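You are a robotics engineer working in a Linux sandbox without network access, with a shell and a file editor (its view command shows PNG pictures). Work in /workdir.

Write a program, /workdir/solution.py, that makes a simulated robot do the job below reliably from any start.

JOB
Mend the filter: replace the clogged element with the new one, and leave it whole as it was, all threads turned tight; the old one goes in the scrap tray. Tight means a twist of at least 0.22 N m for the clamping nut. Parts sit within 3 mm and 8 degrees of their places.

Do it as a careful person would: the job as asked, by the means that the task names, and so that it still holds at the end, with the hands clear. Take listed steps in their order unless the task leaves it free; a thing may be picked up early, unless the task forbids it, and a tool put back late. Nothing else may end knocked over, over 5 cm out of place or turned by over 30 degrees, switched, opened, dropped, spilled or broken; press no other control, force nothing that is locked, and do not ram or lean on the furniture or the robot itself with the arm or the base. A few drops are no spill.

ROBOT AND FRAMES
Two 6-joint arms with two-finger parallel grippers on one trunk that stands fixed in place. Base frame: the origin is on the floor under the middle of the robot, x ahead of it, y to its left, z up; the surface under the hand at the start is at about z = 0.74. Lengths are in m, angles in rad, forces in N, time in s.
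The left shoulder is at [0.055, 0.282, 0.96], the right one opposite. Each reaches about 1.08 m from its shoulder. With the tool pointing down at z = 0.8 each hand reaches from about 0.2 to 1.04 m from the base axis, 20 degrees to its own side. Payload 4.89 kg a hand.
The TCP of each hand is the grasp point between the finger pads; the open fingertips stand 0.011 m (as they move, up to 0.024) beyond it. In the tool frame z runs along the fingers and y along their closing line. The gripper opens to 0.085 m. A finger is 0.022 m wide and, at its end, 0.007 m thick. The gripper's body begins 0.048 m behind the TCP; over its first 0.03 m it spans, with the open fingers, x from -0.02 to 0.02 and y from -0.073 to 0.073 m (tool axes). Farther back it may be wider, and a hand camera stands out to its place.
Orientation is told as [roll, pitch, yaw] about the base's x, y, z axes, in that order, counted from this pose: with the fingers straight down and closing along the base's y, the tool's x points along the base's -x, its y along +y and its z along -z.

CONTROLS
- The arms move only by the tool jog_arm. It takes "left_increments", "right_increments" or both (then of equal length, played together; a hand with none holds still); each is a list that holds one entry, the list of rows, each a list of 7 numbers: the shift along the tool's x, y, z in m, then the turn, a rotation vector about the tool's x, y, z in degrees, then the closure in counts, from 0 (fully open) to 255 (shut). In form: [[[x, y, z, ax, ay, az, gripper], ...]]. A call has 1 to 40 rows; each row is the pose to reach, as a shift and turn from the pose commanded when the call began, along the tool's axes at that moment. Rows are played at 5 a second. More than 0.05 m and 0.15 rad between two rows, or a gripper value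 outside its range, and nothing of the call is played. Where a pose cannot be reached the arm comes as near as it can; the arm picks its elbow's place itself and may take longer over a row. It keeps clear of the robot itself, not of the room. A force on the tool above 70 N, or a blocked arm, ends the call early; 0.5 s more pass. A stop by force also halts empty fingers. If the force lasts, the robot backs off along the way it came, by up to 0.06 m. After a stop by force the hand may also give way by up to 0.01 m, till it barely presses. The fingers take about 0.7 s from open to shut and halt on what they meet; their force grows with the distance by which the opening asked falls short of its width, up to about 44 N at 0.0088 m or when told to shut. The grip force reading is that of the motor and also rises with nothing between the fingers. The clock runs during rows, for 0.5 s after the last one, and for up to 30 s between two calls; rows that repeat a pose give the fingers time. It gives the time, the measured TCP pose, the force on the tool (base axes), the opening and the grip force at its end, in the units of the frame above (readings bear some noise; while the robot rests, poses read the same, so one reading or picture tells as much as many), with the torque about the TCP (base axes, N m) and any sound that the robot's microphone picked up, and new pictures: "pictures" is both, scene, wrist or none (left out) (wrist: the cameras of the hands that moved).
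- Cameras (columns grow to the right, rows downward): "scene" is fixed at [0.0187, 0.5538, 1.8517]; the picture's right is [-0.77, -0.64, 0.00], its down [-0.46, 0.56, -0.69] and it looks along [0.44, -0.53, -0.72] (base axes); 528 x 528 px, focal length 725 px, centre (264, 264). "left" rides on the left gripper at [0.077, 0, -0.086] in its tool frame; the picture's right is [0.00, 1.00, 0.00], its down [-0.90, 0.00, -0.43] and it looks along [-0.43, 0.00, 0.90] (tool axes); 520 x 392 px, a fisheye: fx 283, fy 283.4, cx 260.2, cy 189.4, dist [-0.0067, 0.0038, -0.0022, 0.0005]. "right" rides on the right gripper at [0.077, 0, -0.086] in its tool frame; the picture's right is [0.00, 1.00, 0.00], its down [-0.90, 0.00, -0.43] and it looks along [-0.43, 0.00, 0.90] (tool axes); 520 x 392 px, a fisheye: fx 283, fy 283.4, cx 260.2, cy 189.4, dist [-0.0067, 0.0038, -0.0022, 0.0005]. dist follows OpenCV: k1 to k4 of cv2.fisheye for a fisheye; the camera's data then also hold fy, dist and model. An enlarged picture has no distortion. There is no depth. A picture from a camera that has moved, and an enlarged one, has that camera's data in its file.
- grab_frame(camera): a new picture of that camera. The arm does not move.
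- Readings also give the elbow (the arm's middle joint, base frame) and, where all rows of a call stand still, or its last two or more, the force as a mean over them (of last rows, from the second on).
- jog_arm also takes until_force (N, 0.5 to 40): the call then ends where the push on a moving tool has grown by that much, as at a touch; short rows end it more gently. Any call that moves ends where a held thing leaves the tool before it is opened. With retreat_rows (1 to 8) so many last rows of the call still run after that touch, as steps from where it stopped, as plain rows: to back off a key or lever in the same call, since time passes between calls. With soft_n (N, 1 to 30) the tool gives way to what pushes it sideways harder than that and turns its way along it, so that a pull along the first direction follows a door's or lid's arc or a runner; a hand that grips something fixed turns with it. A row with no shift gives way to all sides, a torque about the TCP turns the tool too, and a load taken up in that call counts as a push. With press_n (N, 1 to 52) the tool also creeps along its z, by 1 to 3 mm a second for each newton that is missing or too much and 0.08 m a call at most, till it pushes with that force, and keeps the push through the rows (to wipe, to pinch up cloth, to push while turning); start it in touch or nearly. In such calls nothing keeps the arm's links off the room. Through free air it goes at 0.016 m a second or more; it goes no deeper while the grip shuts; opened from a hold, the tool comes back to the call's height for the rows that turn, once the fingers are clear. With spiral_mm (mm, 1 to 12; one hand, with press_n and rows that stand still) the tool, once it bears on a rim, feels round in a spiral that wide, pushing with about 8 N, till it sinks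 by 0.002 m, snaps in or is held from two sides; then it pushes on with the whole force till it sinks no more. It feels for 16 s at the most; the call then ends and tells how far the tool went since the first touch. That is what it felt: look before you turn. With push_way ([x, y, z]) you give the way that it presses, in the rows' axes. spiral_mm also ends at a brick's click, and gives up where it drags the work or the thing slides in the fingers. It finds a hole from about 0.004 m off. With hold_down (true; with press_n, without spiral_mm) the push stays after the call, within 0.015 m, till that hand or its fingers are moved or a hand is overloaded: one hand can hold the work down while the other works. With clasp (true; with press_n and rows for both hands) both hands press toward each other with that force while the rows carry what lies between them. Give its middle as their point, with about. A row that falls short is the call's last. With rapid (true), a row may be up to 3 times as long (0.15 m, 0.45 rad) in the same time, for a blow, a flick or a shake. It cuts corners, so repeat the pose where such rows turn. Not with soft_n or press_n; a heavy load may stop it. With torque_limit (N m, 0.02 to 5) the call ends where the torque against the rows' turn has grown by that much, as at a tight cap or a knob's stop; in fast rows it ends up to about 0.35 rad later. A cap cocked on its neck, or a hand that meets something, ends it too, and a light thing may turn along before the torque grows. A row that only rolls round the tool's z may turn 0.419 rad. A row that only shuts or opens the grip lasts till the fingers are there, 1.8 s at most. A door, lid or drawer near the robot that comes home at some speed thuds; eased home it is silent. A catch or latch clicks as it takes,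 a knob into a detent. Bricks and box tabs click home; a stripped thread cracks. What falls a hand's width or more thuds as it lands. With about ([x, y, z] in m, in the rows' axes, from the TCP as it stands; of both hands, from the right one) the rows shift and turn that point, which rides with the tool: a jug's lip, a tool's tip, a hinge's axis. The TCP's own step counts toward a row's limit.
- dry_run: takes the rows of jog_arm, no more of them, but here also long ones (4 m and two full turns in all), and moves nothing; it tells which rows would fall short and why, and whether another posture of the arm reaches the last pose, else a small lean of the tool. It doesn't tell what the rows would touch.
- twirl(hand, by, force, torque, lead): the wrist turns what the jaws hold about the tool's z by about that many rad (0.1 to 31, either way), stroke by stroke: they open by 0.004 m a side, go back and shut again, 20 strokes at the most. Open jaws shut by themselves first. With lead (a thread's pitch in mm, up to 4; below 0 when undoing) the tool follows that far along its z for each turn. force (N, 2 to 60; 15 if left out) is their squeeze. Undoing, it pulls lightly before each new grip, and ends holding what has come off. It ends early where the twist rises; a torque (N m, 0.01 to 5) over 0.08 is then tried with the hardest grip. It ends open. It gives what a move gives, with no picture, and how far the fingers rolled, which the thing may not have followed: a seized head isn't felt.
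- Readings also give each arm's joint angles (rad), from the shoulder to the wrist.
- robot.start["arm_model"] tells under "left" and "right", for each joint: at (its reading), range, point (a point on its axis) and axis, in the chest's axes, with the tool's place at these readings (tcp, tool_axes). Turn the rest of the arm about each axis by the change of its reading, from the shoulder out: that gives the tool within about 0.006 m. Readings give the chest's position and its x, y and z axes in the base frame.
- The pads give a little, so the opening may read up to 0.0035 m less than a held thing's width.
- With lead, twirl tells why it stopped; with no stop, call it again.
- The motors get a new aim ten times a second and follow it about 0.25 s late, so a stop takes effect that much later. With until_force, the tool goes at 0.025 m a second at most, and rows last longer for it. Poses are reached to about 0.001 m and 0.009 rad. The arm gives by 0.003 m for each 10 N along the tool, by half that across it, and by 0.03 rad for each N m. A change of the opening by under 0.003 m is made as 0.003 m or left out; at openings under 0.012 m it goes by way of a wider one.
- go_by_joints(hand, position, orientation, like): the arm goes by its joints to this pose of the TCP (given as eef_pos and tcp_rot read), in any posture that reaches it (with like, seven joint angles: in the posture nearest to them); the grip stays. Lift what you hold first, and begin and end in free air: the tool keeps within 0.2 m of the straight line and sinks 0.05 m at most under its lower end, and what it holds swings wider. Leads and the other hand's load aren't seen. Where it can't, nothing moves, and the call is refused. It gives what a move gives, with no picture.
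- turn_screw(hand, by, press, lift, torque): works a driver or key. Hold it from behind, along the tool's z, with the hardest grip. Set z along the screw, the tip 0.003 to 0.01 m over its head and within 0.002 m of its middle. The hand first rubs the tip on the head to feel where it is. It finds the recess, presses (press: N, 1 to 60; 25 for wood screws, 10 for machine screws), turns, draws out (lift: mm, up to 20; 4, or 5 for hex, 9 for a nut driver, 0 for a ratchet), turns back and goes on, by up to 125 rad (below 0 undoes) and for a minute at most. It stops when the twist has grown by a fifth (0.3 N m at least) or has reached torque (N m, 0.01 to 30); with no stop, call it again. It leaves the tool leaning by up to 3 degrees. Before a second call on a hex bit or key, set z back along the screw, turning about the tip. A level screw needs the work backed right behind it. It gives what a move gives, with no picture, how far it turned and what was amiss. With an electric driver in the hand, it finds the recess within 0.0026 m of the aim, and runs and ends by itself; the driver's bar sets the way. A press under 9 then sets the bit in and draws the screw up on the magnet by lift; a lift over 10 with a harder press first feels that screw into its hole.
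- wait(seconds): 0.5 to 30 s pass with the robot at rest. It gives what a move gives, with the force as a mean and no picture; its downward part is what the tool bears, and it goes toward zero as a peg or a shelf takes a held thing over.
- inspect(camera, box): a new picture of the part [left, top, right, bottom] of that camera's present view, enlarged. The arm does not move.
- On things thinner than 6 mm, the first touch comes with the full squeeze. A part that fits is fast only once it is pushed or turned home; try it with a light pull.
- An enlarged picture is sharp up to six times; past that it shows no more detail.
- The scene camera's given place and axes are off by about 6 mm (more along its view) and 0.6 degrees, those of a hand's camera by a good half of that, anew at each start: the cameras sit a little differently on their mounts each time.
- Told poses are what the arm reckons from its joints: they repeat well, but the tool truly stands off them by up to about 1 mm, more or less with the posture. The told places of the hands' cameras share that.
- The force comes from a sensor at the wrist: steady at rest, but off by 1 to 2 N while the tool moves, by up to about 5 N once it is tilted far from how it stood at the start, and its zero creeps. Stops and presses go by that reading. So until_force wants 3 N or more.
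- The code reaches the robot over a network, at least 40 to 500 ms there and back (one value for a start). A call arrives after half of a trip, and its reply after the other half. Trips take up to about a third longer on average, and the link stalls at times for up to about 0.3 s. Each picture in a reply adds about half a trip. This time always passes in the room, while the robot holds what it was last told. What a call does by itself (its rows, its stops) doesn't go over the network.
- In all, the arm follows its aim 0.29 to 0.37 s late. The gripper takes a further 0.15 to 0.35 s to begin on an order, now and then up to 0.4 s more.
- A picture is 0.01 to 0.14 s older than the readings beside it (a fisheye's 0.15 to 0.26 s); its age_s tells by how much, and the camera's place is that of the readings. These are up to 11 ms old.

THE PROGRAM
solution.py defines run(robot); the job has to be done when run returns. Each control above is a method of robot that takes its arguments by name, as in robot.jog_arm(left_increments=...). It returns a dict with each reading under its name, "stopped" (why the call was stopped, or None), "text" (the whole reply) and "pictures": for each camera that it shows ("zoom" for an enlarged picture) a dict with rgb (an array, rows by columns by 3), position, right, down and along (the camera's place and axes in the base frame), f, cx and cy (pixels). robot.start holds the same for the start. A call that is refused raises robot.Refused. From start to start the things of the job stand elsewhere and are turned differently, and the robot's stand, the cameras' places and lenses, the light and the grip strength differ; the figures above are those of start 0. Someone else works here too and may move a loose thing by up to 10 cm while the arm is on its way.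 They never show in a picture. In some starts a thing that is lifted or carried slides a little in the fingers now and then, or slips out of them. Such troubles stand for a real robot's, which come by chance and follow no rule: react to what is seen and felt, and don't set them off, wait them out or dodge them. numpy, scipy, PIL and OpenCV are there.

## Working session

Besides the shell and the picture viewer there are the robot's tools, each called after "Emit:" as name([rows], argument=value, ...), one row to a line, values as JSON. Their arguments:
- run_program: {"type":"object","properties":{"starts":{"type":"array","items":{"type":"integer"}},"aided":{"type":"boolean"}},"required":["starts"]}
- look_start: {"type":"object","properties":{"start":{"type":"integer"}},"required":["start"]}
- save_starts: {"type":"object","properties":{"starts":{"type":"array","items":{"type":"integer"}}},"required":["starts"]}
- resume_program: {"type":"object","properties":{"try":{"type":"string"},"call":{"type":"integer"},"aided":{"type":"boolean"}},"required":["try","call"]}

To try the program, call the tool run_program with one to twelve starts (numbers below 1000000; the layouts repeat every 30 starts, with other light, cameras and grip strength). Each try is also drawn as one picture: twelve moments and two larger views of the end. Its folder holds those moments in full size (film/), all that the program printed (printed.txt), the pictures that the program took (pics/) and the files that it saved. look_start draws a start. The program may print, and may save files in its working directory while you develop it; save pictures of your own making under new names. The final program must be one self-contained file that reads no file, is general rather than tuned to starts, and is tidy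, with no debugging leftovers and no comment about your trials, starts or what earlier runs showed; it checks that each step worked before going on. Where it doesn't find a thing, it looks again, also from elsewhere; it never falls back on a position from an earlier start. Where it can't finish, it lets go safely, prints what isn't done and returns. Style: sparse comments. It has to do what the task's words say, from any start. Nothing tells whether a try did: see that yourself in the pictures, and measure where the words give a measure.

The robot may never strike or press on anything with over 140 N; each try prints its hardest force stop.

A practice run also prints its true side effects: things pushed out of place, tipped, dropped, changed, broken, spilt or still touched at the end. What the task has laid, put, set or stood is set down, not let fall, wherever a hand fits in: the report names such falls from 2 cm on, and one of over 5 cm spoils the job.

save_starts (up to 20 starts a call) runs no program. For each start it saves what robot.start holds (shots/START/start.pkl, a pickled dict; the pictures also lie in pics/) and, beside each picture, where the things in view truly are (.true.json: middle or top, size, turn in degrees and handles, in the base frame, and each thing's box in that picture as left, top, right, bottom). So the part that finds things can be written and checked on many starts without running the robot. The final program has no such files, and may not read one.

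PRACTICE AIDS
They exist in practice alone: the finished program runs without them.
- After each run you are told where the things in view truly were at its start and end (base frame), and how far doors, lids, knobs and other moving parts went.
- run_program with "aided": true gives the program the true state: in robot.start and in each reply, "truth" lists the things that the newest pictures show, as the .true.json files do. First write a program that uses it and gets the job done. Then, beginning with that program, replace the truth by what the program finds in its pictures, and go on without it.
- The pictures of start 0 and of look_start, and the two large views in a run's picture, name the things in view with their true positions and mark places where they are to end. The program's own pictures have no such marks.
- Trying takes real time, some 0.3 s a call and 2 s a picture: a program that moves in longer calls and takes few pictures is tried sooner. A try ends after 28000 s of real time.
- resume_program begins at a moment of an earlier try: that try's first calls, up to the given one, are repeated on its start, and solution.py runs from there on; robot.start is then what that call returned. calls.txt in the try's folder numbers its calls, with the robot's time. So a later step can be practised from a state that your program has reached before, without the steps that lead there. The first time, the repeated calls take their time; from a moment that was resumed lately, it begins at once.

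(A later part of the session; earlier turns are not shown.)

Emit:
run_program(starts=[248,249,250,251,252,253,254,255,256,257,258,259])

```text
start 248: the program ran to its end; ended at 881 s after 289 calls; force stops 0; side effects: none; picture: runs/040_start248/film.png
truly, at the start (base frame, m): new element middle [0.664, 0.296, 0.772], turned 101.0 degrees; filter cover middle [0.645, 0.04, 0.829], turned -90.0 degrees; sealing washer middle [0.645, 0.04, 0.88], turned -90.0 degrees; clamping nut middle [0.645, 0.04, 0.897], turned -90.0 degrees; scrap tray top [0.675, -0.2, 0.744], turned -90.0 degrees; scrap tray middle [0.675, -0.2, 0.757], turned -90.0 degrees
truly, at the end (base frame, m): new element middle [0.645, 0.04, 0.82], turned 101.0 degrees; filter cover middle [0.645, 0.041, 0.829], turned -100.0 degrees; sealing washer middle [0.645, 0.041, 0.88], turned -83.0 degrees; clamping nut middle [0.645, 0.04, 0.897], turned -103.0 degrees; clogged element middle [0.677, -0.2, 0.776], turned -96.0 degrees; scrap tray top [0.675, -0.2, 0.744], turned -90.0 degrees
The filter is mended.

start 249: the program ran to its end; ended at 819 s after 264 calls; force stops 0; side effects: none; picture: runs/040_start249/film.png
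truly, at the start (base frame, m): new element middle [0.492, 0.047, 0.772], turned -67.0 degrees; filter cover middle [0.595, -0.06, 0.829], turned -90.0 degrees; sealing washer middle [0.595, -0.06, 0.88], turned -90.0 degrees; clamping nut middle [0.595, -0.06, 0.897], turned -90.0 degrees; scrap tray top [0.625, -0.3, 0.744], turned -90.0 degrees; scrap tray middle [0.625, -0.3, 0.757], turned -90.0 degrees
truly, at the end (base frame, m): new element middle [0.595, -0.06, 0.82], turned -67.0 degrees; filter cover middle [0.595, -0.06, 0.829], turned -89.0 degrees; sealing washer middle [0.595, -0.061, 0.88], turned -84.0 degrees; clamping nut middle [0.595, -0.06, 0.897], turned -116.0 degrees; clogged element middle [0.627, -0.301, 0.776], turned -89.0 degrees; scrap tray top [0.625, -0.3, 0.744], turned -90.0 degrees; round coil middle [0.555, 0.529, 0.758], turned -90.0 degrees; scrap tray middle [0.625, -0.3, 0.757], turned -90.0 degrees
The filter is mended.

start 250: the program ran to its end; ended at 900 s after 293 calls; force stops 0; side effects: none; picture: runs/040_start250/film.png
truly, at the start (base frame, m): new element middle [0.755, 0.26, 0.772], turned 31.0 degrees; filter cover middle [0.645, 0.04, 0.829], turned -90.0 degrees; sealing washer middle [0.645, 0.04, 0.88], turned -90.0 degrees; clamping nut middle [0.645, 0.04, 0.897], turned -90.0 degrees; scrap tray top [0.675, -0.2, 0.744], turned -90.0 degrees; scrap tray middle [0.675, -0.2, 0.757], turned -90.0 degrees
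truly, at the end (base frame, m): new element middle [0.646, 0.04, 0.82], turned 31.0 degrees; filter cover middle [0.645, 0.041, 0.829], turned -99.0 degrees; sealing washer middle [0.645, 0.04, 0.88], turned -82.0 degrees; clamping nut middle [0.645, 0.04, 0.897], turned -110.0 degrees; clogged element middle [0.677, -0.2, 0.776], turned -78.0 degrees; scrap tray top [0.675, -0.2, 0.744], turned -90.0 degrees
The filter is mended.

start 251: the program ran to its end; ended at 844 s after 277 calls; force stops 0; side effects: none; picture: runs/040_start251/film.png
truly, at the start (base frame, m): new element middle [0.616, 0.172, 0.772], turned -110.0 degrees; filter cover middle [0.695, 0.04, 0.829], turned -90.0 degrees; sealing washer middle [0.695, 0.04, 0.88], turned -90.0 degrees; clamping nut middle [0.695, 0.04, 0.897], turned -90.0 degrees; scrap tray top [0.725, -0.2, 0.744], turned -90.0 degrees
truly, at the end (base frame, m): new element middle [0.695, 0.04, 0.82], turned -110.0 degrees; filter cover middle [0.695, 0.04, 0.829], turned -92.0 degrees; sealing washer middle [0.695, 0.04, 0.88], turned -96.0 degrees; clamping nut middle [0.695, 0.04, 0.897], turned -115.0 degrees; clogged element middle [0.726, -0.202, 0.776], turned -80.0 degrees; scrap tray top [0.725, -0.2, 0.744], turned -90.0 degrees
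The filter is mended.

start 252: the program ran to its end; ended at 924 s after 285 calls; force stops 0; side effects: none; picture: runs/040_start252/film.png
truly, at the start (base frame, m): new element middle [0.731, 0.151, 0.772], turned -104.0 degrees; filter cover middle [0.695, 0.04, 0.829], turned -90.0 degrees; sealing washer middle [0.695, 0.04, 0.88], turned -90.0 degrees; clamping nut middle [0.695, 0.04, 0.897], turned -90.0 degrees; scrap tray top [0.725, -0.2, 0.744], turned -90.0 degrees; scrap tray middle [0.725, -0.2, 0.757], turned -90.0 degrees
truly, at the end (base frame, m): new element middle [0.695, 0.04, 0.82], turned -104.0 degrees; filter cover middle [0.695, 0.04, 0.829], turned -89.0 degrees; sealing washer middle [0.695, 0.04, 0.88], turned -95.0 degrees; clamping nut middle [0.695, 0.04, 0.897], turned -124.0 degrees; clogged element middle [0.727, -0.199, 0.776], turned -92.0 degrees; scrap tray top [0.725, -0.2, 0.744], turned -90.0 degrees
The filter is mended.

start 253: the program ran to its end; ended at 868 s after 268 calls; force stops 0; side effects: none; picture: runs/040_start253/film.png
truly, at the start (base frame, m): new element middle [0.507, 0.002, 0.772], turned 17.0 degrees; filter cover middle [0.595, 0.04, 0.829], turned -90.0 degrees; sealing washer middle [0.595, 0.04, 0.88], turned -90.0 degrees; clamping nut middle [0.595, 0.04, 0.897], turned -90.0 degrees; scrap tray top [0.625, -0.2, 0.744], turned -90.0 degrees; scrap tray middle [0.625, -0.2, 0.757], turned -90.0 degrees; dust cap carton middle [0.93, -0.32, 0.766], turned -90.0 degrees; hose clip carton middle [0.93, -0.44, 0.766], turned -90.0 degrees
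truly, at the end (base frame, m): new element middle [0.595, 0.04, 0.82], turned 17.0 degrees; filter cover middle [0.595, 0.04, 0.829], turned -110.0 degrees; sealing washer middle [0.595, 0.04, 0.88], turned -83.0 degrees; clamping nut middle [0.595, 0.04, 0.897], turned -113.0 degrees; clogged element middle [0.625, -0.199, 0.776], turned -90.0 degrees; scrap tray top [0.625, -0.2, 0.744], turned -90.0 degrees; round coil middle [0.555, 0.629, 0.758], turned -90.0 degrees; scrap tray middle [0.625, -0.2, 0.757], turned -90.0 degrees
The filter is mended.

start 254: the program ran to its end; ended at 873 s after 281 calls; force stops 0; side effects: none; picture: runs/040_start254/film.png
truly, at the start (base frame, m): new element middle [0.674, 0.154, 0.772], turned 154.0 degrees; filter cover middle [0.595, 0.04, 0.829], turned -90.0 degrees; sealing washer middle [0.595, 0.04, 0.88], turned -90.0 degrees; clamping nut middle [0.595, 0.04, 0.897], turned -90.0 degrees; scrap tray top [0.625, -0.2, 0.744], turned -90.0 degrees; scrap tray middle [0.625, -0.2, 0.757], turned -90.0 degrees; leaflet middle [0.86, 0.075, 0.873], turned -91.0 degrees; dust cap carton middle [0.93, -0.32, 0.766], turned -90.0 degrees
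truly, at the end (base frame, m): new element middle [0.595, 0.04, 0.82], turned 154.0 degrees; filter cover middle [0.595, 0.04, 0.829], turned -87.0 degrees; sealing washer middle [0.595, 0.041, 0.88], turned -89.0 degrees; clamping nut middle [0.595, 0.04, 0.897], turned -113.0 degrees; clogged element middle [0.626, -0.2, 0.776], turned -90.0 degrees; scrap tray top [0.625, -0.2, 0.744], turned -90.0 degrees; round coil middle [0.555, 0.629, 0.758], turned -90.0 degrees; scrap tray middle [0.625, -0.2, 0.757], turned -90.0 degrees
The filter is mended.

start 255: the program ran to its end; ended at 1167 s after 450 calls; force stops 0; side effects: none; picture: runs/040_start255/film.png
truly, at the start (base frame, m): new element middle [0.664, 0.144, 0.772], turned -52.0 degrees; filter cover middle [0.595, 0.04, 0.829], turned -90.0 degrees; clamping nut middle [0.595, 0.04, 0.897], turned -90.0 degrees; scrap tray top [0.625, -0.2, 0.744], turned -90.0 degrees; scrap tray middle [0.625, -0.2, 0.757], turned -90.0 degrees; leaflet middle [0.827, -0.018, 0.873], turned -88.0 degrees
truly, at the end (base frame, m): new element middle [0.595, 0.04, 0.82], turned -52.0 degrees; filter cover middle [0.595, 0.04, 0.829], turned -80.0 degrees; sealing washer middle [0.595, 0.04, 0.88], turned -103.0 degrees; clamping nut middle [0.595, 0.04, 0.897], turned -119.0 degrees; clogged element middle [0.626, -0.198, 0.776], turned -93.0 degrees; scrap tray top [0.625, -0.2, 0.744], turned -90.0 degrees; round coil middle [0.555, 0.629, 0.758], turned -90.0 degrees; scrap tray middle [0.625, -0.2, 0.757], turned -90.0 degrees
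Trying again: the retainer slipped out of the fingers.
Trying again: the retainer slipped out of the fingers.
The filter is mended.

start 256: the program ran to its end; ended at 916 s after 320 calls; force stops 0; side effects: none; picture: runs/040_start256/film.png
truly, at the start (base frame, m): new element middle [0.569, 0.187, 0.772], turned 21.0 degrees; filter cover middle [0.645, -0.01, 0.829], turned -90.0 degrees; sealing washer middle [0.645, -0.01, 0.88], turned -90.0 degrees; clamping nut middle [0.645, -0.01, 0.897], turned -90.0 degrees; scrap tray top [0.675, -0.25, 0.744], turned -90.0 degrees; scrap tray middle [0.675, -0.25, 0.757], turned -90.0 degrees; leaflet middle [0.853, 0.064, 0.873], turned -100.0 degrees
truly, at the end (base frame, m): new element middle [0.645, -0.011, 0.82], turned 21.0 degrees; filter cover middle [0.645, -0.011, 0.829], turned -91.0 degrees; sealing washer middle [0.645, -0.01, 0.88], turned -88.0 degrees; clamping nut middle [0.645, -0.01, 0.897], turned -115.0 degrees; clogged element middle [0.676, -0.251, 0.776], turned -83.0 degrees; scrap tray top [0.675, -0.25, 0.744], turned -90.0 degrees; round coil middle [0.605, 0.579, 0.758], turned -90.0 degrees
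The filter is mended.

start 257: the program ran to its end; ended at 877 s after 284 calls; force stops 0; side effects: none; picture: runs/040_start257/film.png
truly, at the start (base frame, m): new element middle [0.633, 0.239, 0.772], turned -139.0 degrees; filter cover middle [0.595, 0.04, 0.829], turned -90.0 degrees; sealing washer middle [0.595, 0.04, 0.88], turned -90.0 degrees; clamping nut middle [0.595, 0.04, 0.897], turned -90.0 degrees; scrap tray top [0.625, -0.2, 0.744], turned -90.0 degrees; leaflet middle [0.842, 0.152, 0.873], turned -81.0 degrees; scrap tray middle [0.625, -0.2, 0.757], turned -90.0 degrees
truly, at the end (base frame, m): new element middle [0.595, 0.04, 0.82], turned -139.0 degrees; filter cover middle [0.595, 0.04, 0.829], turned -96.0 degrees; sealing washer middle [0.595, 0.04, 0.88], turned -83.0 degrees; clamping nut middle [0.595, 0.04, 0.897], turned -115.0 degrees; clogged element middle [0.626, -0.201, 0.776], turned -94.0 degrees; scrap tray top [0.625, -0.2, 0.744], turned -90.0 degrees; round coil middle [0.555, 0.629, 0.758], turned -90.0 degrees; scrap tray middle [0.625, -0.2, 0.757], turned -90.0 degrees
The filter is mended.

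start 258: the program ran to its end; ended at 865 s after 284 calls; force stops 0; side effects: none; picture: runs/040_start258/film.png
truly, at the start (base frame, m): new element middle [0.713, 0.243, 0.772], turned -108.0 degrees; filter cover middle [0.595, 0.04, 0.829], turned -90.0 degrees; sealing washer middle [0.595, 0.04, 0.88], turned -90.0 degrees; clamping nut middle [0.595, 0.04, 0.897], turned -90.0 degrees; scrap tray top [0.625, -0.2, 0.744], turned -90.0 degrees; scrap tray middle [0.625, -0.2, 0.757], turned -90.0 degrees
truly, at the end (base frame, m): new element middle [0.595, 0.04, 0.82], turned -108.0 degrees; filter cover middle [0.595, 0.041, 0.829], turned -91.0 degrees; sealing washer middle [0.595, 0.039, 0.88], turned -90.0 degrees; clamping nut middle [0.595, 0.04, 0.897], turned -120.0 degrees; clogged element middle [0.626, -0.2, 0.776], turned -97.0 degrees; scrap tray top [0.625, -0.2, 0.744], turned -90.0 degrees; round coil middle [0.555, 0.629, 0.758], turned -90.0 degrees; scrap tray middle [0.625, -0.2, 0.757], turned -90.0 degrees
The filter is mended.

start 259: the program ran to its end; ended at 869 s after 271 calls; force stops 0; side effects: none; picture: runs/040_start259/film.png
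truly, at the start (base frame, m): new element middle [0.557, 0.197, 0.772], turned 26.0 degrees; filter cover middle [0.595, 0.04, 0.829], turned -90.0 degrees; sealing washer middle [0.595, 0.04, 0.88], turned -90.0 degrees; clamping nut middle [0.595, 0.04, 0.897], turned -90.0 degrees; scrap tray top [0.625, -0.2, 0.744], turned -90.0 degrees; scrap tray middle [0.625, -0.2, 0.757], turned -90.0 degrees; leaflet middle [0.816, 0.068, 0.873], turned -88.0 degrees
truly, at the end (base frame, m): new element middle [0.595, 0.04, 0.82], turned 26.0 degrees; filter cover middle [0.595, 0.04, 0.829], turned -96.0 degrees; sealing washer middle [0.595, 0.04, 0.88], turned -80.0 degrees; clamping nut middle [0.595, 0.04, 0.897], turned -109.0 degrees; clogged element middle [0.625, -0.201, 0.776], turned -80.0 degrees; scrap tray top [0.625, -0.2, 0.744], turned -90.0 degrees; round coil middle [0.555, 0.629, 0.758], turned -90.0 degrees; scrap tray middle [0.625, -0.2, 0.757], turned -90.0 degrees
The filter is mended.
```

```bash
cd /workdir && md5sum solution.py && wc -l solution.py && ls runs | tail -15 && ls runs/040_start255
```

```text
740eb348449f72334d45fa240069c632  solution.py
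1546 solution.py
039_start245
039_start246
039_start247
040_start248
040_start249
040_start250
040_start251
040_start252
040_start253
040_start254
040_start255
040_start256
040_start257
040_start258
040_start259
calls.txt
film
film.png
pics
printed.txt
solution.py
```

View /workdir/runs/040_start255/film.png

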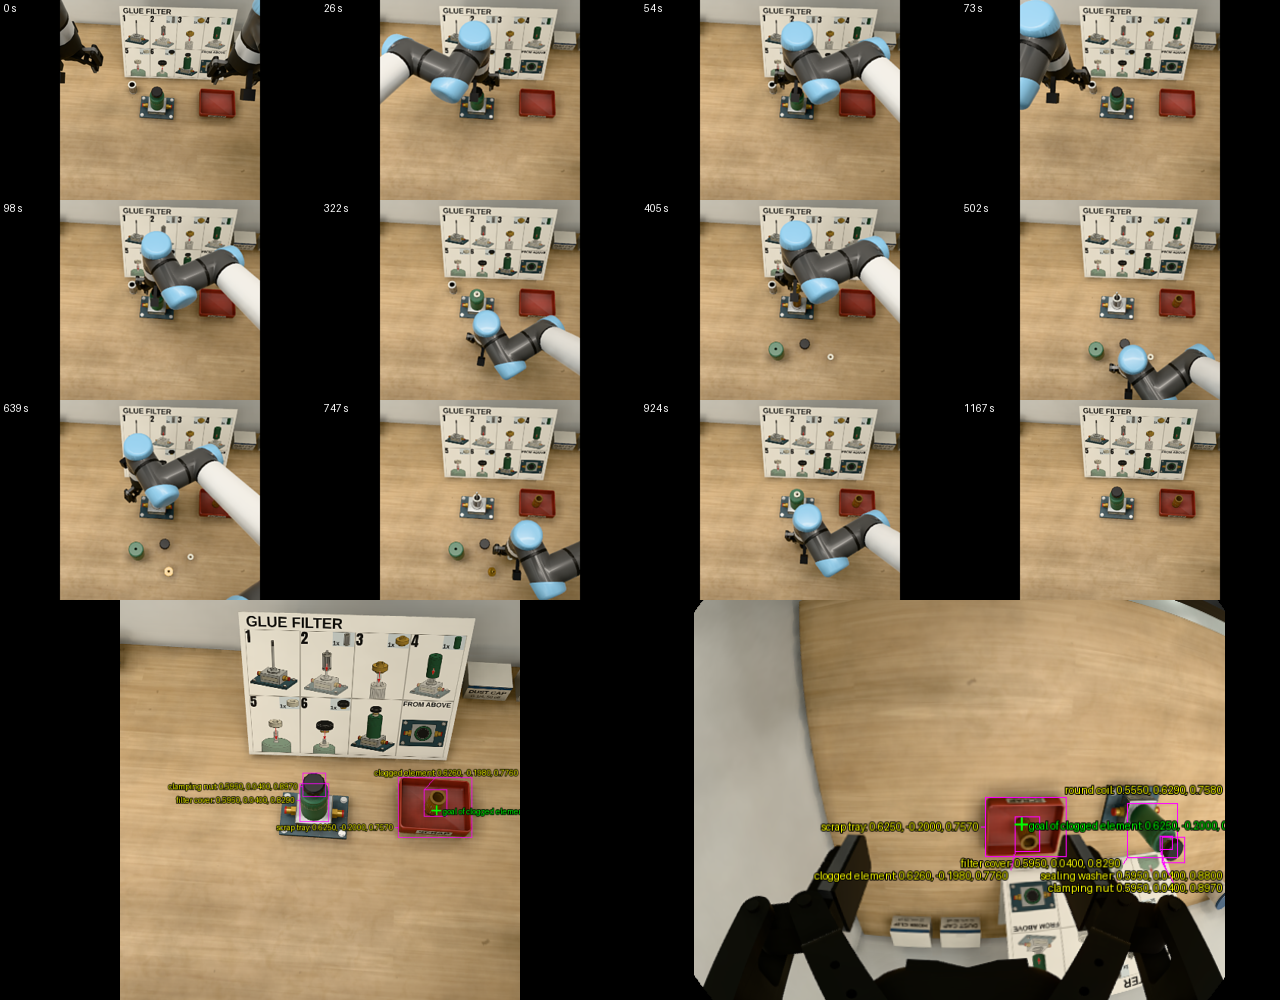

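```bash
cd /workdir && cat runs/040_start255/printed.txt | head -60; echo ----; sed -n 1,140p solution.py
```

```text
Trying again: the retainer slipped out of the fingers.
Trying again: the retainer slipped out of the fingers.
The filter is mended.
----
"""Replace the clogged element of the glue filter and put the filter together again."""
import contextlib
import itertools
from functools import partial

import cv2
import numpy as np
from scipy import ndimage
from scipy.spatial.transform import Rotation

MM = 0.001
EX, EY, EZ = np.eye(3)
TABLE_ABOUT = 0.74


class Trouble(Exception):
    """The job cannot go on."""


class Setback(Exception):
    """A step went wrong and is worth another go."""


# ---------------------------------------------------------------- geometry

def unit(v):
    return v / np.maximum(np.linalg.norm(v, axis=-1, keepdims=True), 1e-12)


def norm(v):
    return float(np.linalg.norm(v))


def angle_between(a, b):
    return float(np.arctan2(norm(np.cross(a, b)), a @ b))


def turn(vector):
    return cv2.Rodrigues(np.asarray(vector, float))[0]


def turn_vector(matrix):
    return Rotation.from_matrix(matrix).as_rotvec()


def turn_onto(a, b):
    cross = np.cross(a, b)
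    return turn((unit(cross) if norm(cross) > 1e-9 else across(a)[0]) * angle_between(a, b))


def level(angle):
    return np.array([np.cos(angle), np.sin(angle), 0.0])


def down(yaw=0.0):
    return turn(EZ * yaw) @ np.diag([-1.0, 1.0, -1.0])


def across(axis):
    """Two directions square to the axis; the first is level."""
    u = unit(np.cross(EZ, axis)) if abs(axis[2]) < 0.99 else unit(np.cross(EY, axis))
    return u, np.cross(axis, u)


def at_height(point, z):
    return np.array([point[0], point[1], z])


def grid(*steps):
    return np.stack(np.meshgrid(*steps, indexing='ij'), axis=-1).reshape(-1, len(steps)).astype(float)


def spaced(reach, step):
    return np.linspace(-reach, reach, 2 * round(reach / step) + 1)


def circle(radius, height, count):
    return np.array([radius * level(a) + height * EZ for a in np.arange(count) * 2 * np.pi / count])


def box_distance(points, middle, half):
    out = np.abs(points - middle) - half
    return np.linalg.norm(np.maximum(out, 0), axis=-1) + np.minimum(out.max(axis=-1), 0)


def box_skin(low, high, step):
    points = grid(*(np.linspace(a, b, int(np.ceil((b - a) / step)) + 1) for a, b in zip(low, high)))
    return points[(np.isclose(points, low) | np.isclose(points, high)).any(axis=1)]


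SIGHT_STEPS = np.r_[0.6, 1.2, 2, 3:110:2.5, 110:200:6][:, None, None] * MM


def in_sight(points, eye, distance):
    return (distance(points + SIGHT_STEPS * unit(eye - points)) > -0.1 * MM).all(axis=0)


# ---------------------------------------------------------------- shapes

class Shape:
    """A turned part. Profiles are (radius, height) in mm from its foot; rims are the edges that show."""

    def __init__(self, outer, bore, rims):
        self.outer, self.bore, self.rims = (np.array(p, float) * MM for p in (outer, bore, rims))
        self.radius, self.height = self.outer.max(axis=0)
        self.size = np.hypot(self.radius, self.height / 2)
        line = np.vstack([[self.bore[0, 0], 0], self.outer, [self.bore[-1, 0], self.height]])
        points, normals = [], []
        for p, q in zip(line, line[1:]):
            count = int(norm(q - p) / 0.004 + 0.7)
            for k in range(count):
                r, h = p + (q - p) * (k + 0.5) / count
                around = max(6, int(2 * np.pi * r / 0.005))
                points.append(circle(r, h, around))
                normals.append(unit(circle((q - p)[1], (p - q)[0], around)))
        self.points, self.normals = np.vstack(points), np.vstack(normals)

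    @staticmethod
    def radius_at(profile, h):
        return np.interp(h, profile[:, 1] + np.arange(len(profile)) * 1e-9, profile[:, 0])


class Body:
    """A shape with the place of its foot and the direction of its axis."""

    def __init__(self, shape, foot, axis=EZ):
        self.shape, self.foot, self.axis = shape, foot, axis
        self.middle = foot + axis * shape.height / 2
        self.tilt = angle_between(axis, EZ)

    def moved(self, shift, rotation=np.eye(3), pivot=0.0):
        return Body(self.shape, rotation @ (self.foot - pivot) + pivot + shift, rotation @ self.axis)

    def reversed(self):
        return Body(self.shape, self.foot + self.axis * self.shape.height, -self.axis)

    def lowest(self):
        r, h = self.shape.outer.T
        return self.foot[2] + (h * self.axis[2] - r * np.sin(self.tilt)).min()
```

```bash
cd /workdir && grep -n "#" solution.py | head -80; echo ----; grep -n -E "open\(|pickle|truth|np\.load|imwrite|imread|\.save\(|print\(" solution.py; python3 -m pyflakes solution.py 2>&1 | head
```

```text
24:# ---------------------------------------------------------------- geometry
98:# ---------------------------------------------------------------- shapes
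198:# ---------------------------------------------------------------- pictures
338:# ---------------------------------------------------------------- the things on the table
518:# ---------------------------------------------------------------- the arms
737:# ---------------------------------------------------------------- measuring
862:# ---------------------------------------------------------------- planning
1028:# ---------------------------------------------------------------- the job
1043:    # ---- moving
1074:    # ---- looking
1274:    # ---- handling
1410:    # ---- the nut
1446:            # The reading chatters under more load, so the margin goes by angle.
1451:    # ---- the steps
----
1464:                print(f'Trying again: {setback}.')
1542:        print('The filter is mended.')
1544:        print(f'Stopped, because {trouble}. Not done: {", ".join(to_do)}.')
python3.13: No module named pyflakes
```

```bash
cd /workdir && sed -n 1405,1546p solution.py; ls runs/040_start255/pics | grep png | tail -40
```

```text
            raise Setback(f'the {part.name} is not on its seat')
        part.body = seat
        if is_nut and not self.tighten(arm):
            raise Setback('the clamping nut does not come tight')

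    # ---- the nut

    def unscrew(self, arm, pose):
        turned = 0.0
        for _ in range(8):
            turned += arm.twirl(by=-31, lead=-PITCH, torque=1.0)
            if 'still held' in arm.stopped or 'nothing' in arm.stopped:
                return
            self.follow_nut(arm, pose.position + EZ * min(turned * PITCH * MM / 2 / np.pi, THREAD_ENGAGED))
        raise Trouble('the clamping nut does not come off')

    def screw_down(self, arm):
        start, turned = arm.pose.position, 0.0
        self.last_seen[arm.part] = start
        arm.part = arm.held = None
        for _ in range(8):
            turned += arm.twirl(by=31, lead=PITCH, torque=SNUG)
            if 'twist' in arm.stopped or 'nothing' in arm.stopped:
                return
            self.follow_nut(arm, start - EZ * min(turned * PITCH * MM / 2 / np.pi, THREAD_ENGAGED))

    def follow_nut(self, arm, position):
        arm.settle(Pose(position, turn_onto(arm.aim.pointing, -EZ) @ arm.aim.rotation), 0.7 * MM)

    def tighten(self, arm):
        """Ease the nut, so that the twist is measured from free running, and turn it home; False if it never holds."""
        nut = self.bench.nut
        grip = Pose(nut.body.foot + EZ * (nut.band[0] + nut.depth), down(0.4))
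        if not self.travel(arm, grip.backed(0.035), nut.width + 0.02):
            return False
        arm.settle(grip.backed(0.035))
        arm.shift(-EZ * 0.035, 0.005, until_force=6)
        arm.set_fingers(0)
        arm.roll(-0.7, 8)
        tight = not arm.roll(1.4, 40, torque_limit=TIGHT) and 'torque' in arm.stopped
        if tight:
            # The reading chatters under more load, so the margin goes by angle.
            arm.roll(0.45, 13, torque_limit=0.8)
        self.release(arm, 0.05)
        return tight

    # ---- the steps

    def bring(self, part, deliver, goal):
        """Take the part and deliver it. A part that lies askew is first stood up; one that is lost is searched for."""
        for _ in range(20):
            try:
                self.free_hands()
                if part.body is None:
                    self.take_stock(part)
                arm = self.take(part, goal)
                if is_square(arm.held) and self.reaches(arm, goal):
                    return deliver(arm)
            except Setback as setback:
                print(f'Trying again: {setback}.')
        raise Trouble(f'the {part.name} could not be brought to its place')

    def free_hands(self):
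        for arm in self.arms:
            if arm.has_lost():
                self.last_seen[arm.part] = arm.pose.position
                self.release(arm, 0.06)
            elif arm.part:
                self.park(arm)

    def find_new(self):
        if not self.find(self.bench.new):
            raise Trouble('the new element is not to be found')

    def take_off(self, part):
        rod = self.bench.filter.origin
        self.overview = self.overlook(rod - EX * 0.12)
        self.bring(part, self.park, rod)

    def install(self, part):
        self.bring(part, self.put_on, self.bench.filter.origin)

    def discard(self):
        old = self.bench.old
        try:
            self.bring(old, self.scrap, self.find_tray().origin)
        except Trouble:
            if not (old.body and self.bench.tray.holds(old.body)):
                raise

    def check_tray(self):
        tray, old = self.find_tray(), self.bench.old
        if not (self.find(old) and tray.holds(old.body)):
            self.discard()

    def steps(self):
        """The steps of the job by name, in their order."""
        bench = self.bench
        stack = [bench.retainer, bench.cover, bench.washer, bench.nut]
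        return {'find the filter and the tray': self.get_bearings,
                'find the new element': self.find_new,
                **{f'take off the {part.name}': partial(self.take_off, part) for part in stack[::-1]},
                'scrap the clogged element': self.discard,
                **{f'put on the {part.name}': partial(self.install, part) for part in [bench.new, *stack]},
                'check the scrap tray': self.check_tray}

    def let_go(self):
        for arm in self.arms:
            with contextlib.suppress(Setback, self.robot.Refused):
                if arm.part:
                    arm.shift(-EZ * (arm.pose.position[2] - self.bench.table), 0.004, until_force=4)
                    self.release(arm, 0.08)
            arm.part = arm.held = None
            with contextlib.suppress(Trouble, Setback, self.robot.Refused):
                self.go_home(arm)


def is_square(held):
    """Whether the grip will do to put the part on the rod; the nut must turn true about the tool's axis."""
    off = angle_between(held.axis, -EZ)
    return off < 0.08 and norm(held.middle[:2]) < 0.0025 if held.shape is NUT else off < 0.3


def is_bare(view, spot):
    points = grid(spaced(0.05, 0.002), spaced(0.05, 0.002), [0])
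    pixels = view.project(spot + points[np.linalg.norm(points, axis=1) < 0.05])
    seen = sample(view.open, pixels)
    return seen.mean() > 0.3 and sample(view.colour('wood'), pixels).sum() > 0.97 * seen.sum()


def run(robot):
    job = Job(robot)
    to_do = job.steps()
    try:
        for name in list(to_do):
            to_do[name]()
            del to_do[name]
        print('The filter is mended.')
    except (Trouble, Setback, robot.Refused) as trouble:
        print(f'Stopped, because {trouble}. Not done: {", ".join(to_do)}.')
    finally:
        job.let_go()
279_zoom.png
289_right.png
292_zoom.png
295_zoom.png
298_right.png
301_zoom.png
304_zoom.png
307_right.png
311_zoom.png
314_zoom.png
317_zoom.png
320_zoom.png
323_right.png
326_zoom.png
329_zoom.png
332_right.png
336_zoom.png
339_zoom.png
342_zoom.png
351_zoom.png
356_zoom.png
362_zoom.png
370_zoom.png
375_zoom.png
378_zoom.png
390_zoom.png
396_zoom.png
401_zoom.png
412_zoom.png
422_zoom.png
425_zoom.png
436_zoom.png
442_zoom.png
445_zoom.png
454_zoom.png
466_zoom.png
480_right.png
483_right.png
486_zoom.png
489_zoom.png
```

```bash
cd /workdir && python3 - <<'E'
from PIL import Image, ImageDraw
import glob,os
fs=sorted(glob.glob('runs/040_start255/pics/*.png'))
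fs=[f for f in fs if 329<=int(os.path.basename(f)[:3])<=425]
W=256
cols=6
rows=(len(fs)+cols-1)//cols
im=Image.new('RGB',(W*cols,W*rows))
d=ImageDraw.Draw(im)
for i,f in enumerate(fs):
    p=Image.open(f).convert('RGB'); p.thumbnail((W,W))
    im.paste(p,((i%cols)*W,(i//cols)*W))
    d.text(((i%cols)*W+3,(i//cols)*W+3),os.path.basename(f),fill=(255,255,0))
im.save('/tmp/m255.png')
E
```

```text
(no output)
```

View /tmp/m255.png

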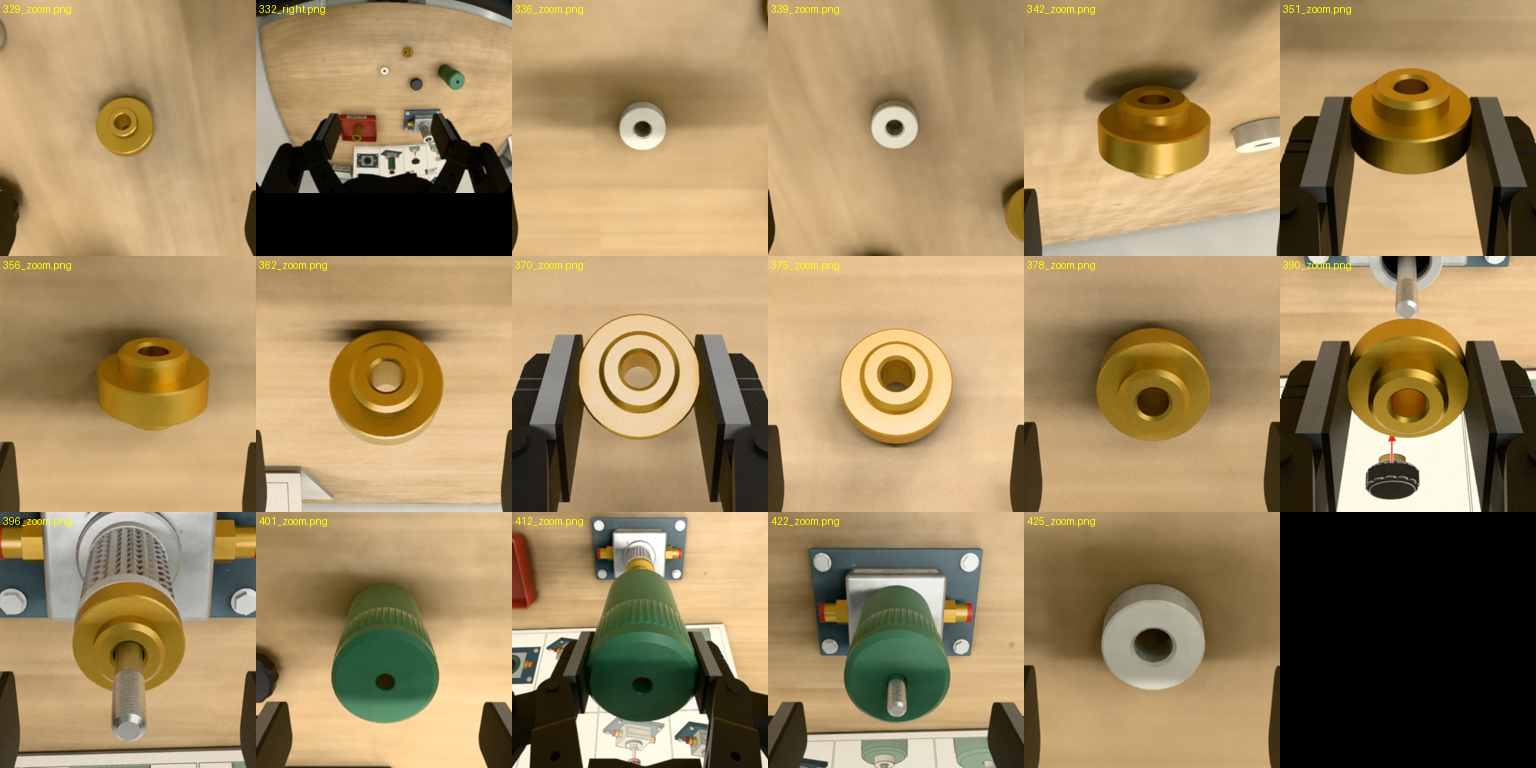

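Emit:
run_program(starts=[260,261,262,263,264,265,266,267,268,269,270,271], aided=false)

```text
start 260: the program ran to its end; ended at 929 s after 289 calls; force stops 0; side effects: none; picture: runs/041_start260/film.png
truly, at the start (base frame, m): new element middle [0.674, 0.13, 0.772], turned 91.0 degrees; filter cover middle [0.595, 0.04, 0.829], turned -90.0 degrees; sealing washer middle [0.595, 0.04, 0.88], turned -90.0 degrees; clamping nut middle [0.595, 0.04, 0.897], turned -90.0 degrees; scrap tray top [0.625, -0.2, 0.744], turned -90.0 degrees; scrap tray middle [0.625, -0.2, 0.757], turned -90.0 degrees; leaflet middle [0.817, 0.131, 0.873], turned -93.0 degrees
truly, at the end (base frame, m): new element middle [0.595, 0.04, 0.82], turned 91.0 degrees; filter cover middle [0.594, 0.04, 0.829], turned -96.0 degrees; sealing washer middle [0.595, 0.04, 0.88], turned -82.0 degrees; clamping nut middle [0.595, 0.04, 0.897], turned -106.0 degrees; clogged element middle [0.626, -0.202, 0.776], turned -87.0 degrees; scrap tray top [0.625, -0.2, 0.744], turned -90.0 degrees; round coil middle [0.555, 0.629, 0.758], turned -90.0 degrees; scrap tray middle [0.625, -0.2, 0.757], turned -90.0 degrees
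The filter is mended.

start 261: the program ran to its end; ended at 842 s after 300 calls; force stops 0; side effects: none; picture: runs/041_start261/film.png
truly, at the start (base frame, m): new element middle [0.646, 0.16, 0.772], turned 160.0 degrees; filter cover middle [0.695, 0.04, 0.829], turned -90.0 degrees; sealing washer middle [0.695, 0.04, 0.88], turned -90.0 degrees; clamping nut middle [0.695, 0.04, 0.897], turned -90.0 degrees; scrap tray top [0.725, -0.2, 0.744], turned -90.0 degrees
truly, at the end (base frame, m): new element middle [0.695, 0.04, 0.82], turned 160.0 degrees; filter cover middle [0.695, 0.04, 0.829], turned -89.0 degrees; sealing washer middle [0.695, 0.04, 0.88], turned -87.0 degrees; clamping nut middle [0.695, 0.04, 0.897], turned -104.0 degrees; clogged element middle [0.726, -0.201, 0.776], turned -82.0 degrees; scrap tray top [0.725, -0.2, 0.744], turned -90.0 degrees
The filter is mended.

start 262: the program ran to its end; ended at 1051 s after 404 calls; force stops 0; side effects: none; picture: runs/041_start262/film.png
truly, at the start (base frame, m): new element middle [0.53, 0.11, 0.772], turned -163.0 degrees; filter cover middle [0.695, 0.04, 0.829], turned -90.0 degrees; sealing washer middle [0.695, 0.04, 0.88], turned -90.0 degrees; clamping nut middle [0.695, 0.04, 0.897], turned -90.0 degrees; scrap tray top [0.725, -0.2, 0.744], turned -90.0 degrees
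truly, at the end (base frame, m): new element middle [0.695, 0.039, 0.82], turned -163.0 degrees; element retainer middle [0.695, 0.04, 0.857], turned -85.0 degrees; filter cover middle [0.695, 0.04, 0.829], turned -85.0 degrees; sealing washer middle [0.695, 0.041, 0.88], turned -77.0 degrees; clamping nut middle [0.695, 0.04, 0.897], turned -116.0 degrees; clogged element middle [0.724, -0.201, 0.776], turned -84.0 degrees; scrap tray top [0.725, -0.2, 0.744], turned -90.0 degrees
Trying again: the cover slipped out of the fingers.
Trying again: the retainer slipped out of the fingers.
The filter is mended.

start 263: the program ran to its end; ended at 890 s after 331 calls; force stops 0; side effects: none; picture: runs/041_start263/film.png
truly, at the start (base frame, m): new element middle [0.853, 0.172, 0.772], turned 141.0 degrees; filter cover middle [0.745, -0.01, 0.829], turned -90.0 degrees; sealing washer middle [0.745, -0.01, 0.88], turned -90.0 degrees; clamping nut middle [0.745, -0.01, 0.897], turned -90.0 degrees; scrap tray top [0.775, -0.25, 0.744], turned -90.0 degrees; round coil middle [0.705, 0.579, 0.758], turned -90.0 degrees
truly, at the end (base frame, m): new element middle [0.745, -0.01, 0.82], turned 141.0 degrees; filter cover middle [0.745, -0.009, 0.829], turned -76.0 degrees; sealing washer middle [0.744, -0.01, 0.88], turned -90.0 degrees; clamping nut middle [0.745, -0.01, 0.897], turned -123.0 degrees; clogged element middle [0.775, -0.25, 0.776], turned -85.0 degrees; scrap tray top [0.775, -0.25, 0.744], turned -90.0 degrees
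Trying again: the retainer is gone from its place.
The filter is mended.

start 264: the program ran to its end; ended at 926 s after 293 calls; force stops 0; side effects: none; picture: runs/041_start264/film.png
truly, at the start (base frame, m): new element middle [0.654, 0.193, 0.772], turned -93.0 degrees; filter cover middle [0.595, 0.04, 0.829], turned -90.0 degrees; sealing washer middle [0.595, 0.04, 0.88], turned -90.0 degrees; clamping nut middle [0.595, 0.04, 0.897], turned -90.0 degrees; scrap tray top [0.625, -0.2, 0.744], turned -90.0 degrees; scrap tray middle [0.625, -0.2, 0.757], turned -90.0 degrees
truly, at the end (base frame, m): new element middle [0.595, 0.04, 0.82], turned -94.0 degrees; filter cover middle [0.595, 0.04, 0.829], turned -93.0 degrees; sealing washer middle [0.595, 0.041, 0.88], turned -100.0 degrees; clamping nut middle [0.595, 0.04, 0.897], turned -103.0 degrees; clogged element middle [0.628, -0.201, 0.776], turned -92.0 degrees; scrap tray top [0.625, -0.2, 0.744], turned -90.0 degrees; round coil middle [0.555, 0.629, 0.758], turned -90.0 degrees; scrap tray middle [0.625, -0.2, 0.757], turned -90.0 degrees
The filter is mended.

start 265: the program ran to its end; ended at 859 s after 280 calls; force stops 0; side effects: none; picture: runs/041_start265/film.png
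truly, at the start (base frame, m): new element middle [0.548, -0.001, 0.772], turned 129.0 degrees; filter cover middle [0.645, 0.04, 0.829], turned -90.0 degrees; sealing washer middle [0.645, 0.04, 0.88], turned -90.0 degrees; clamping nut middle [0.645, 0.04, 0.897], turned -90.0 degrees; scrap tray top [0.675, -0.2, 0.744], turned -90.0 degrees; scrap tray middle [0.675, -0.2, 0.757], turned -90.0 degrees
truly, at the end (base frame, m): new element middle [0.645, 0.04, 0.82], turned 129.0 degrees; filter cover middle [0.645, 0.04, 0.829], turned -81.0 degrees; sealing washer middle [0.645, 0.04, 0.88], turned -83.0 degrees; clamping nut middle [0.645, 0.04, 0.897], turned -126.0 degrees; clogged element middle [0.676, -0.204, 0.776], turned -97.0 degrees; scrap tray top [0.675, -0.2, 0.744], turned -90.0 degrees
The filter is mended.

start 266: the program ran to its end; ended at 951 s after 282 calls; force stops 0; side effects: none; picture: runs/041_start266/film.png
truly, at the start (base frame, m): new element middle [0.555, 0.249, 0.772], turned 10.0 degrees; filter cover middle [0.595, 0.04, 0.829], turned -90.0 degrees; sealing washer middle [0.595, 0.04, 0.88], turned -90.0 degrees; clamping nut middle [0.595, 0.04, 0.897], turned -90.0 degrees; scrap tray top [0.625, -0.2, 0.744], turned -90.0 degrees; scrap tray middle [0.625, -0.2, 0.757], turned -90.0 degrees
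truly, at the end (base frame, m): new element middle [0.595, 0.04, 0.82], turned 10.0 degrees; filter cover middle [0.595, 0.04, 0.829], turned -84.0 degrees; sealing washer middle [0.595, 0.04, 0.88], turned -97.0 degrees; clamping nut middle [0.595, 0.04, 0.897], turned -108.0 degrees; clogged element middle [0.626, -0.201, 0.776], turned -91.0 degrees; scrap tray top [0.625, -0.2, 0.744], turned -90.0 degrees; round coil middle [0.555, 0.629, 0.758], turned -90.0 degrees; scrap tray middle [0.625, -0.2, 0.757], turned -90.0 degrees
The filter is mended.

start 267: the program ran to its end; ended at 968 s after 292 calls; force stops 0; side effects: none; picture: runs/041_start267/film.png
truly, at the start (base frame, m): new element middle [0.551, 0.203, 0.772], turned -85.0 degrees; filter cover middle [0.595, -0.06, 0.829], turned -90.0 degrees; sealing washer middle [0.595, -0.06, 0.88], turned -90.0 degrees; clamping nut middle [0.595, -0.06, 0.897], turned -90.0 degrees; scrap tray top [0.625, -0.3, 0.744], turned -90.0 degrees; scrap tray middle [0.625, -0.3, 0.757], turned -90.0 degrees; leaflet middle [0.799, -0.063, 0.873], turned -90.0 degrees
truly, at the end (base frame, m): new element middle [0.595, -0.06, 0.82], turned -82.0 degrees; filter cover middle [0.595, -0.059, 0.829], turned -94.0 degrees; sealing washer middle [0.594, -0.06, 0.88], turned -85.0 degrees; clamping nut middle [0.595, -0.06, 0.897], turned -116.0 degrees; clogged element middle [0.627, -0.301, 0.776], turned -92.0 degrees; scrap tray top [0.625, -0.3, 0.744], turned -90.0 degrees; round coil middle [0.555, 0.529, 0.758], turned -90.0 degrees; scrap tray middle [0.625, -0.3, 0.757], turned -90.0 degrees
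The filter is mended.

start 268: the program ran to its end; ended at 914 s after 293 calls; force stops 0; side effects: none; picture: runs/041_start268/film.png
truly, at the start (base frame, m): new element middle [0.642, 0.204, 0.772], turned 1.0 degrees; filter cover middle [0.595, 0.04, 0.829], turned -90.0 degrees; sealing washer middle [0.595, 0.04, 0.88], turned -90.0 degrees; clamping nut middle [0.595, 0.04, 0.897], turned -90.0 degrees; scrap tray top [0.625, -0.2, 0.744], turned -90.0 degrees; scrap tray middle [0.625, -0.2, 0.757], turned -90.0 degrees
truly, at the end (base frame, m): new element middle [0.595, 0.041, 0.82], turned 1.0 degrees; filter cover middle [0.596, 0.04, 0.829], turned -91.0 degrees; sealing washer middle [0.596, 0.04, 0.88], turned -88.0 degrees; clamping nut middle [0.595, 0.04, 0.897], turned -117.0 degrees; clogged element middle [0.627, -0.201, 0.776], turned -87.0 degrees; scrap tray top [0.625, -0.2, 0.744], turned -90.0 degrees; round coil middle [0.555, 0.629, 0.758], turned -90.0 degrees; scrap tray middle [0.625, -0.2, 0.757], turned -90.0 degrees
The filter is mended.

start 269: the program ran to its end; ended at 870 s after 282 calls; force stops 0; side effects: none; picture: runs/041_start269/film.png
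truly, at the start (base frame, m): new element middle [0.655, 0.182, 0.772], turned -55.0 degrees; filter cover middle [0.595, 0.04, 0.829], turned -90.0 degrees; sealing washer middle [0.595, 0.04, 0.88], turned -90.0 degrees; clamping nut middle [0.595, 0.04, 0.897], turned -90.0 degrees; scrap tray top [0.625, -0.2, 0.744], turned -90.0 degrees; leaflet middle [0.828, -0.011, 0.873], turned -82.0 degrees; scrap tray middle [0.625, -0.2, 0.757], turned -90.0 degrees
truly, at the end (base frame, m): new element middle [0.595, 0.039, 0.82], turned -55.0 degrees; filter cover middle [0.595, 0.04, 0.829], turned -82.0 degrees; sealing washer middle [0.595, 0.04, 0.88], turned -89.0 degrees; clamping nut middle [0.595, 0.04, 0.897], turned 55.0 degrees; clogged element middle [0.626, -0.2, 0.776], turned -94.0 degrees; scrap tray top [0.625, -0.2, 0.744], turned -90.0 degrees; round coil middle [0.555, 0.629, 0.758], turned -90.0 degrees; scrap tray middle [0.625, -0.2, 0.757], turned -90.0 degrees
The filter is mended.

start 270: the program ran to its end; ended at 855 s after 266 calls; force stops 0; side effects: none; picture: runs/041_start270/film.png
truly, at the start (base frame, m): new element middle [0.669, 0.113, 0.772], turned 125.0 degrees; filter cover middle [0.595, -0.01, 0.829], turned -90.0 degrees; sealing washer middle [0.595, -0.01, 0.88], turned -90.0 degrees; clamping nut middle [0.595, -0.01, 0.897], turned -90.0 degrees; scrap tray top [0.625, -0.25, 0.744], turned -90.0 degrees; scrap tray middle [0.625, -0.25, 0.757], turned -90.0 degrees
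truly, at the end (base frame, m): new element middle [0.595, -0.01, 0.82], turned 126.0 degrees; filter cover middle [0.595, -0.01, 0.829], turned -83.0 degrees; sealing washer middle [0.596, -0.01, 0.88], turned -86.0 degrees; clamping nut middle [0.595, -0.01, 0.897], turned -118.0 degrees; clogged element middle [0.626, -0.252, 0.776], turned -98.0 degrees; scrap tray top [0.625, -0.25, 0.744], turned -90.0 degrees; round coil middle [0.555, 0.579, 0.758], turned -90.0 degrees; scrap tray middle [0.625, -0.25, 0.757], turned -90.0 degrees
The filter is mended.

start 271: the program ran to its end; ended at 857 s after 278 calls; force stops 0; side effects: none; picture: runs/041_start271/film.png
truly, at the start (base frame, m): new element middle [0.523, 0.095, 0.772], turned 150.0 degrees; filter cover middle [0.595, 0.04, 0.829], turned -90.0 degrees; sealing washer middle [0.595, 0.04, 0.88], turned -90.0 degrees; clamping nut middle [0.595, 0.04, 0.897], turned -90.0 degrees; scrap tray top [0.625, -0.2, 0.744], turned -90.0 degrees; scrap tray middle [0.625, -0.2, 0.757], turned -90.0 degrees; leaflet middle [0.779, 0.124, 0.873], turned -83.0 degrees
truly, at the end (base frame, m): new element middle [0.595, 0.04, 0.82], turned 149.0 degrees; filter cover middle [0.595, 0.04, 0.829], turned -98.0 degrees; sealing washer middle [0.594, 0.04, 0.88], turned -90.0 degrees; clamping nut middle [0.595, 0.04, 0.897], turned -131.0 degrees; clogged element middle [0.628, -0.202, 0.776], turned -82.0 degrees; scrap tray top [0.625, -0.2, 0.744], turned -90.0 degrees; round coil middle [0.555, 0.629, 0.758], turned -90.0 degrees; scrap tray middle [0.625, -0.2, 0.757], turned -90.0 degrees
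The filter is mended.
```

```bash
cd /workdir && cat dev/tight.py | head -40; echo; tail -32 runs/041_start269/calls.txt | cut -c1-260
```

```text
import sys,glob,re,numpy as np
out=[]
for b in sys.argv[1:]:
  for r in sorted(glob.glob(f'runs/{b}_*')):
    try: L=open(r+'/log.txt').read().split('\n')
    except OSError: continue
    for i,l in enumerate(L):
        if "torque_limit" in l and ' jog_ ' in l:
            yaw=float(re.search(r'rot \[(.*?)\]',l).group(1).split(',')[2])
            out.append(f"{r[5:].replace('start','')}:{re.search(r'limit.: ([0-9.]+)',l).group(1)}:{np.degrees(0.4-yaw):.0f}{'' if 'stopped' in l else '!'}")
print(' '.join(out))

251 698.6 s twirl
252 699.8 s jog_arm
253 766.5 s twirl
254 767.7 s jog_arm
255 817.5 s twirl
256 819.0 s jog_arm
257 820.6 s jog_arm
258 820.9 s inspect
259 821.5 s dry_run
260 824.0 s jog_arm
261 825.4 s jog_arm
262 827.9 s jog_arm
263 829.9 s jog_arm
264 832.3 s jog_arm
265 839.0 s jog_arm
266 844.5 s jog_arm
267 846.6 s jog_arm
268 848.3 s jog_arm
269 848.6 s dry_run
270 852.0 s jog_arm
271 852.3 s grab_frame
272 853.0 s dry_run
273 854.7 s jog_arm
274 855.0 s grab_frame
275 855.5 s dry_run
276 858.2 s jog_arm
277 858.5 s inspect
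278 858.9 s dry_run
279 862.6 s jog_arm
280 862.9 s inspect
281 865.8 s dry_run
282 869.4 s jog_arm
```

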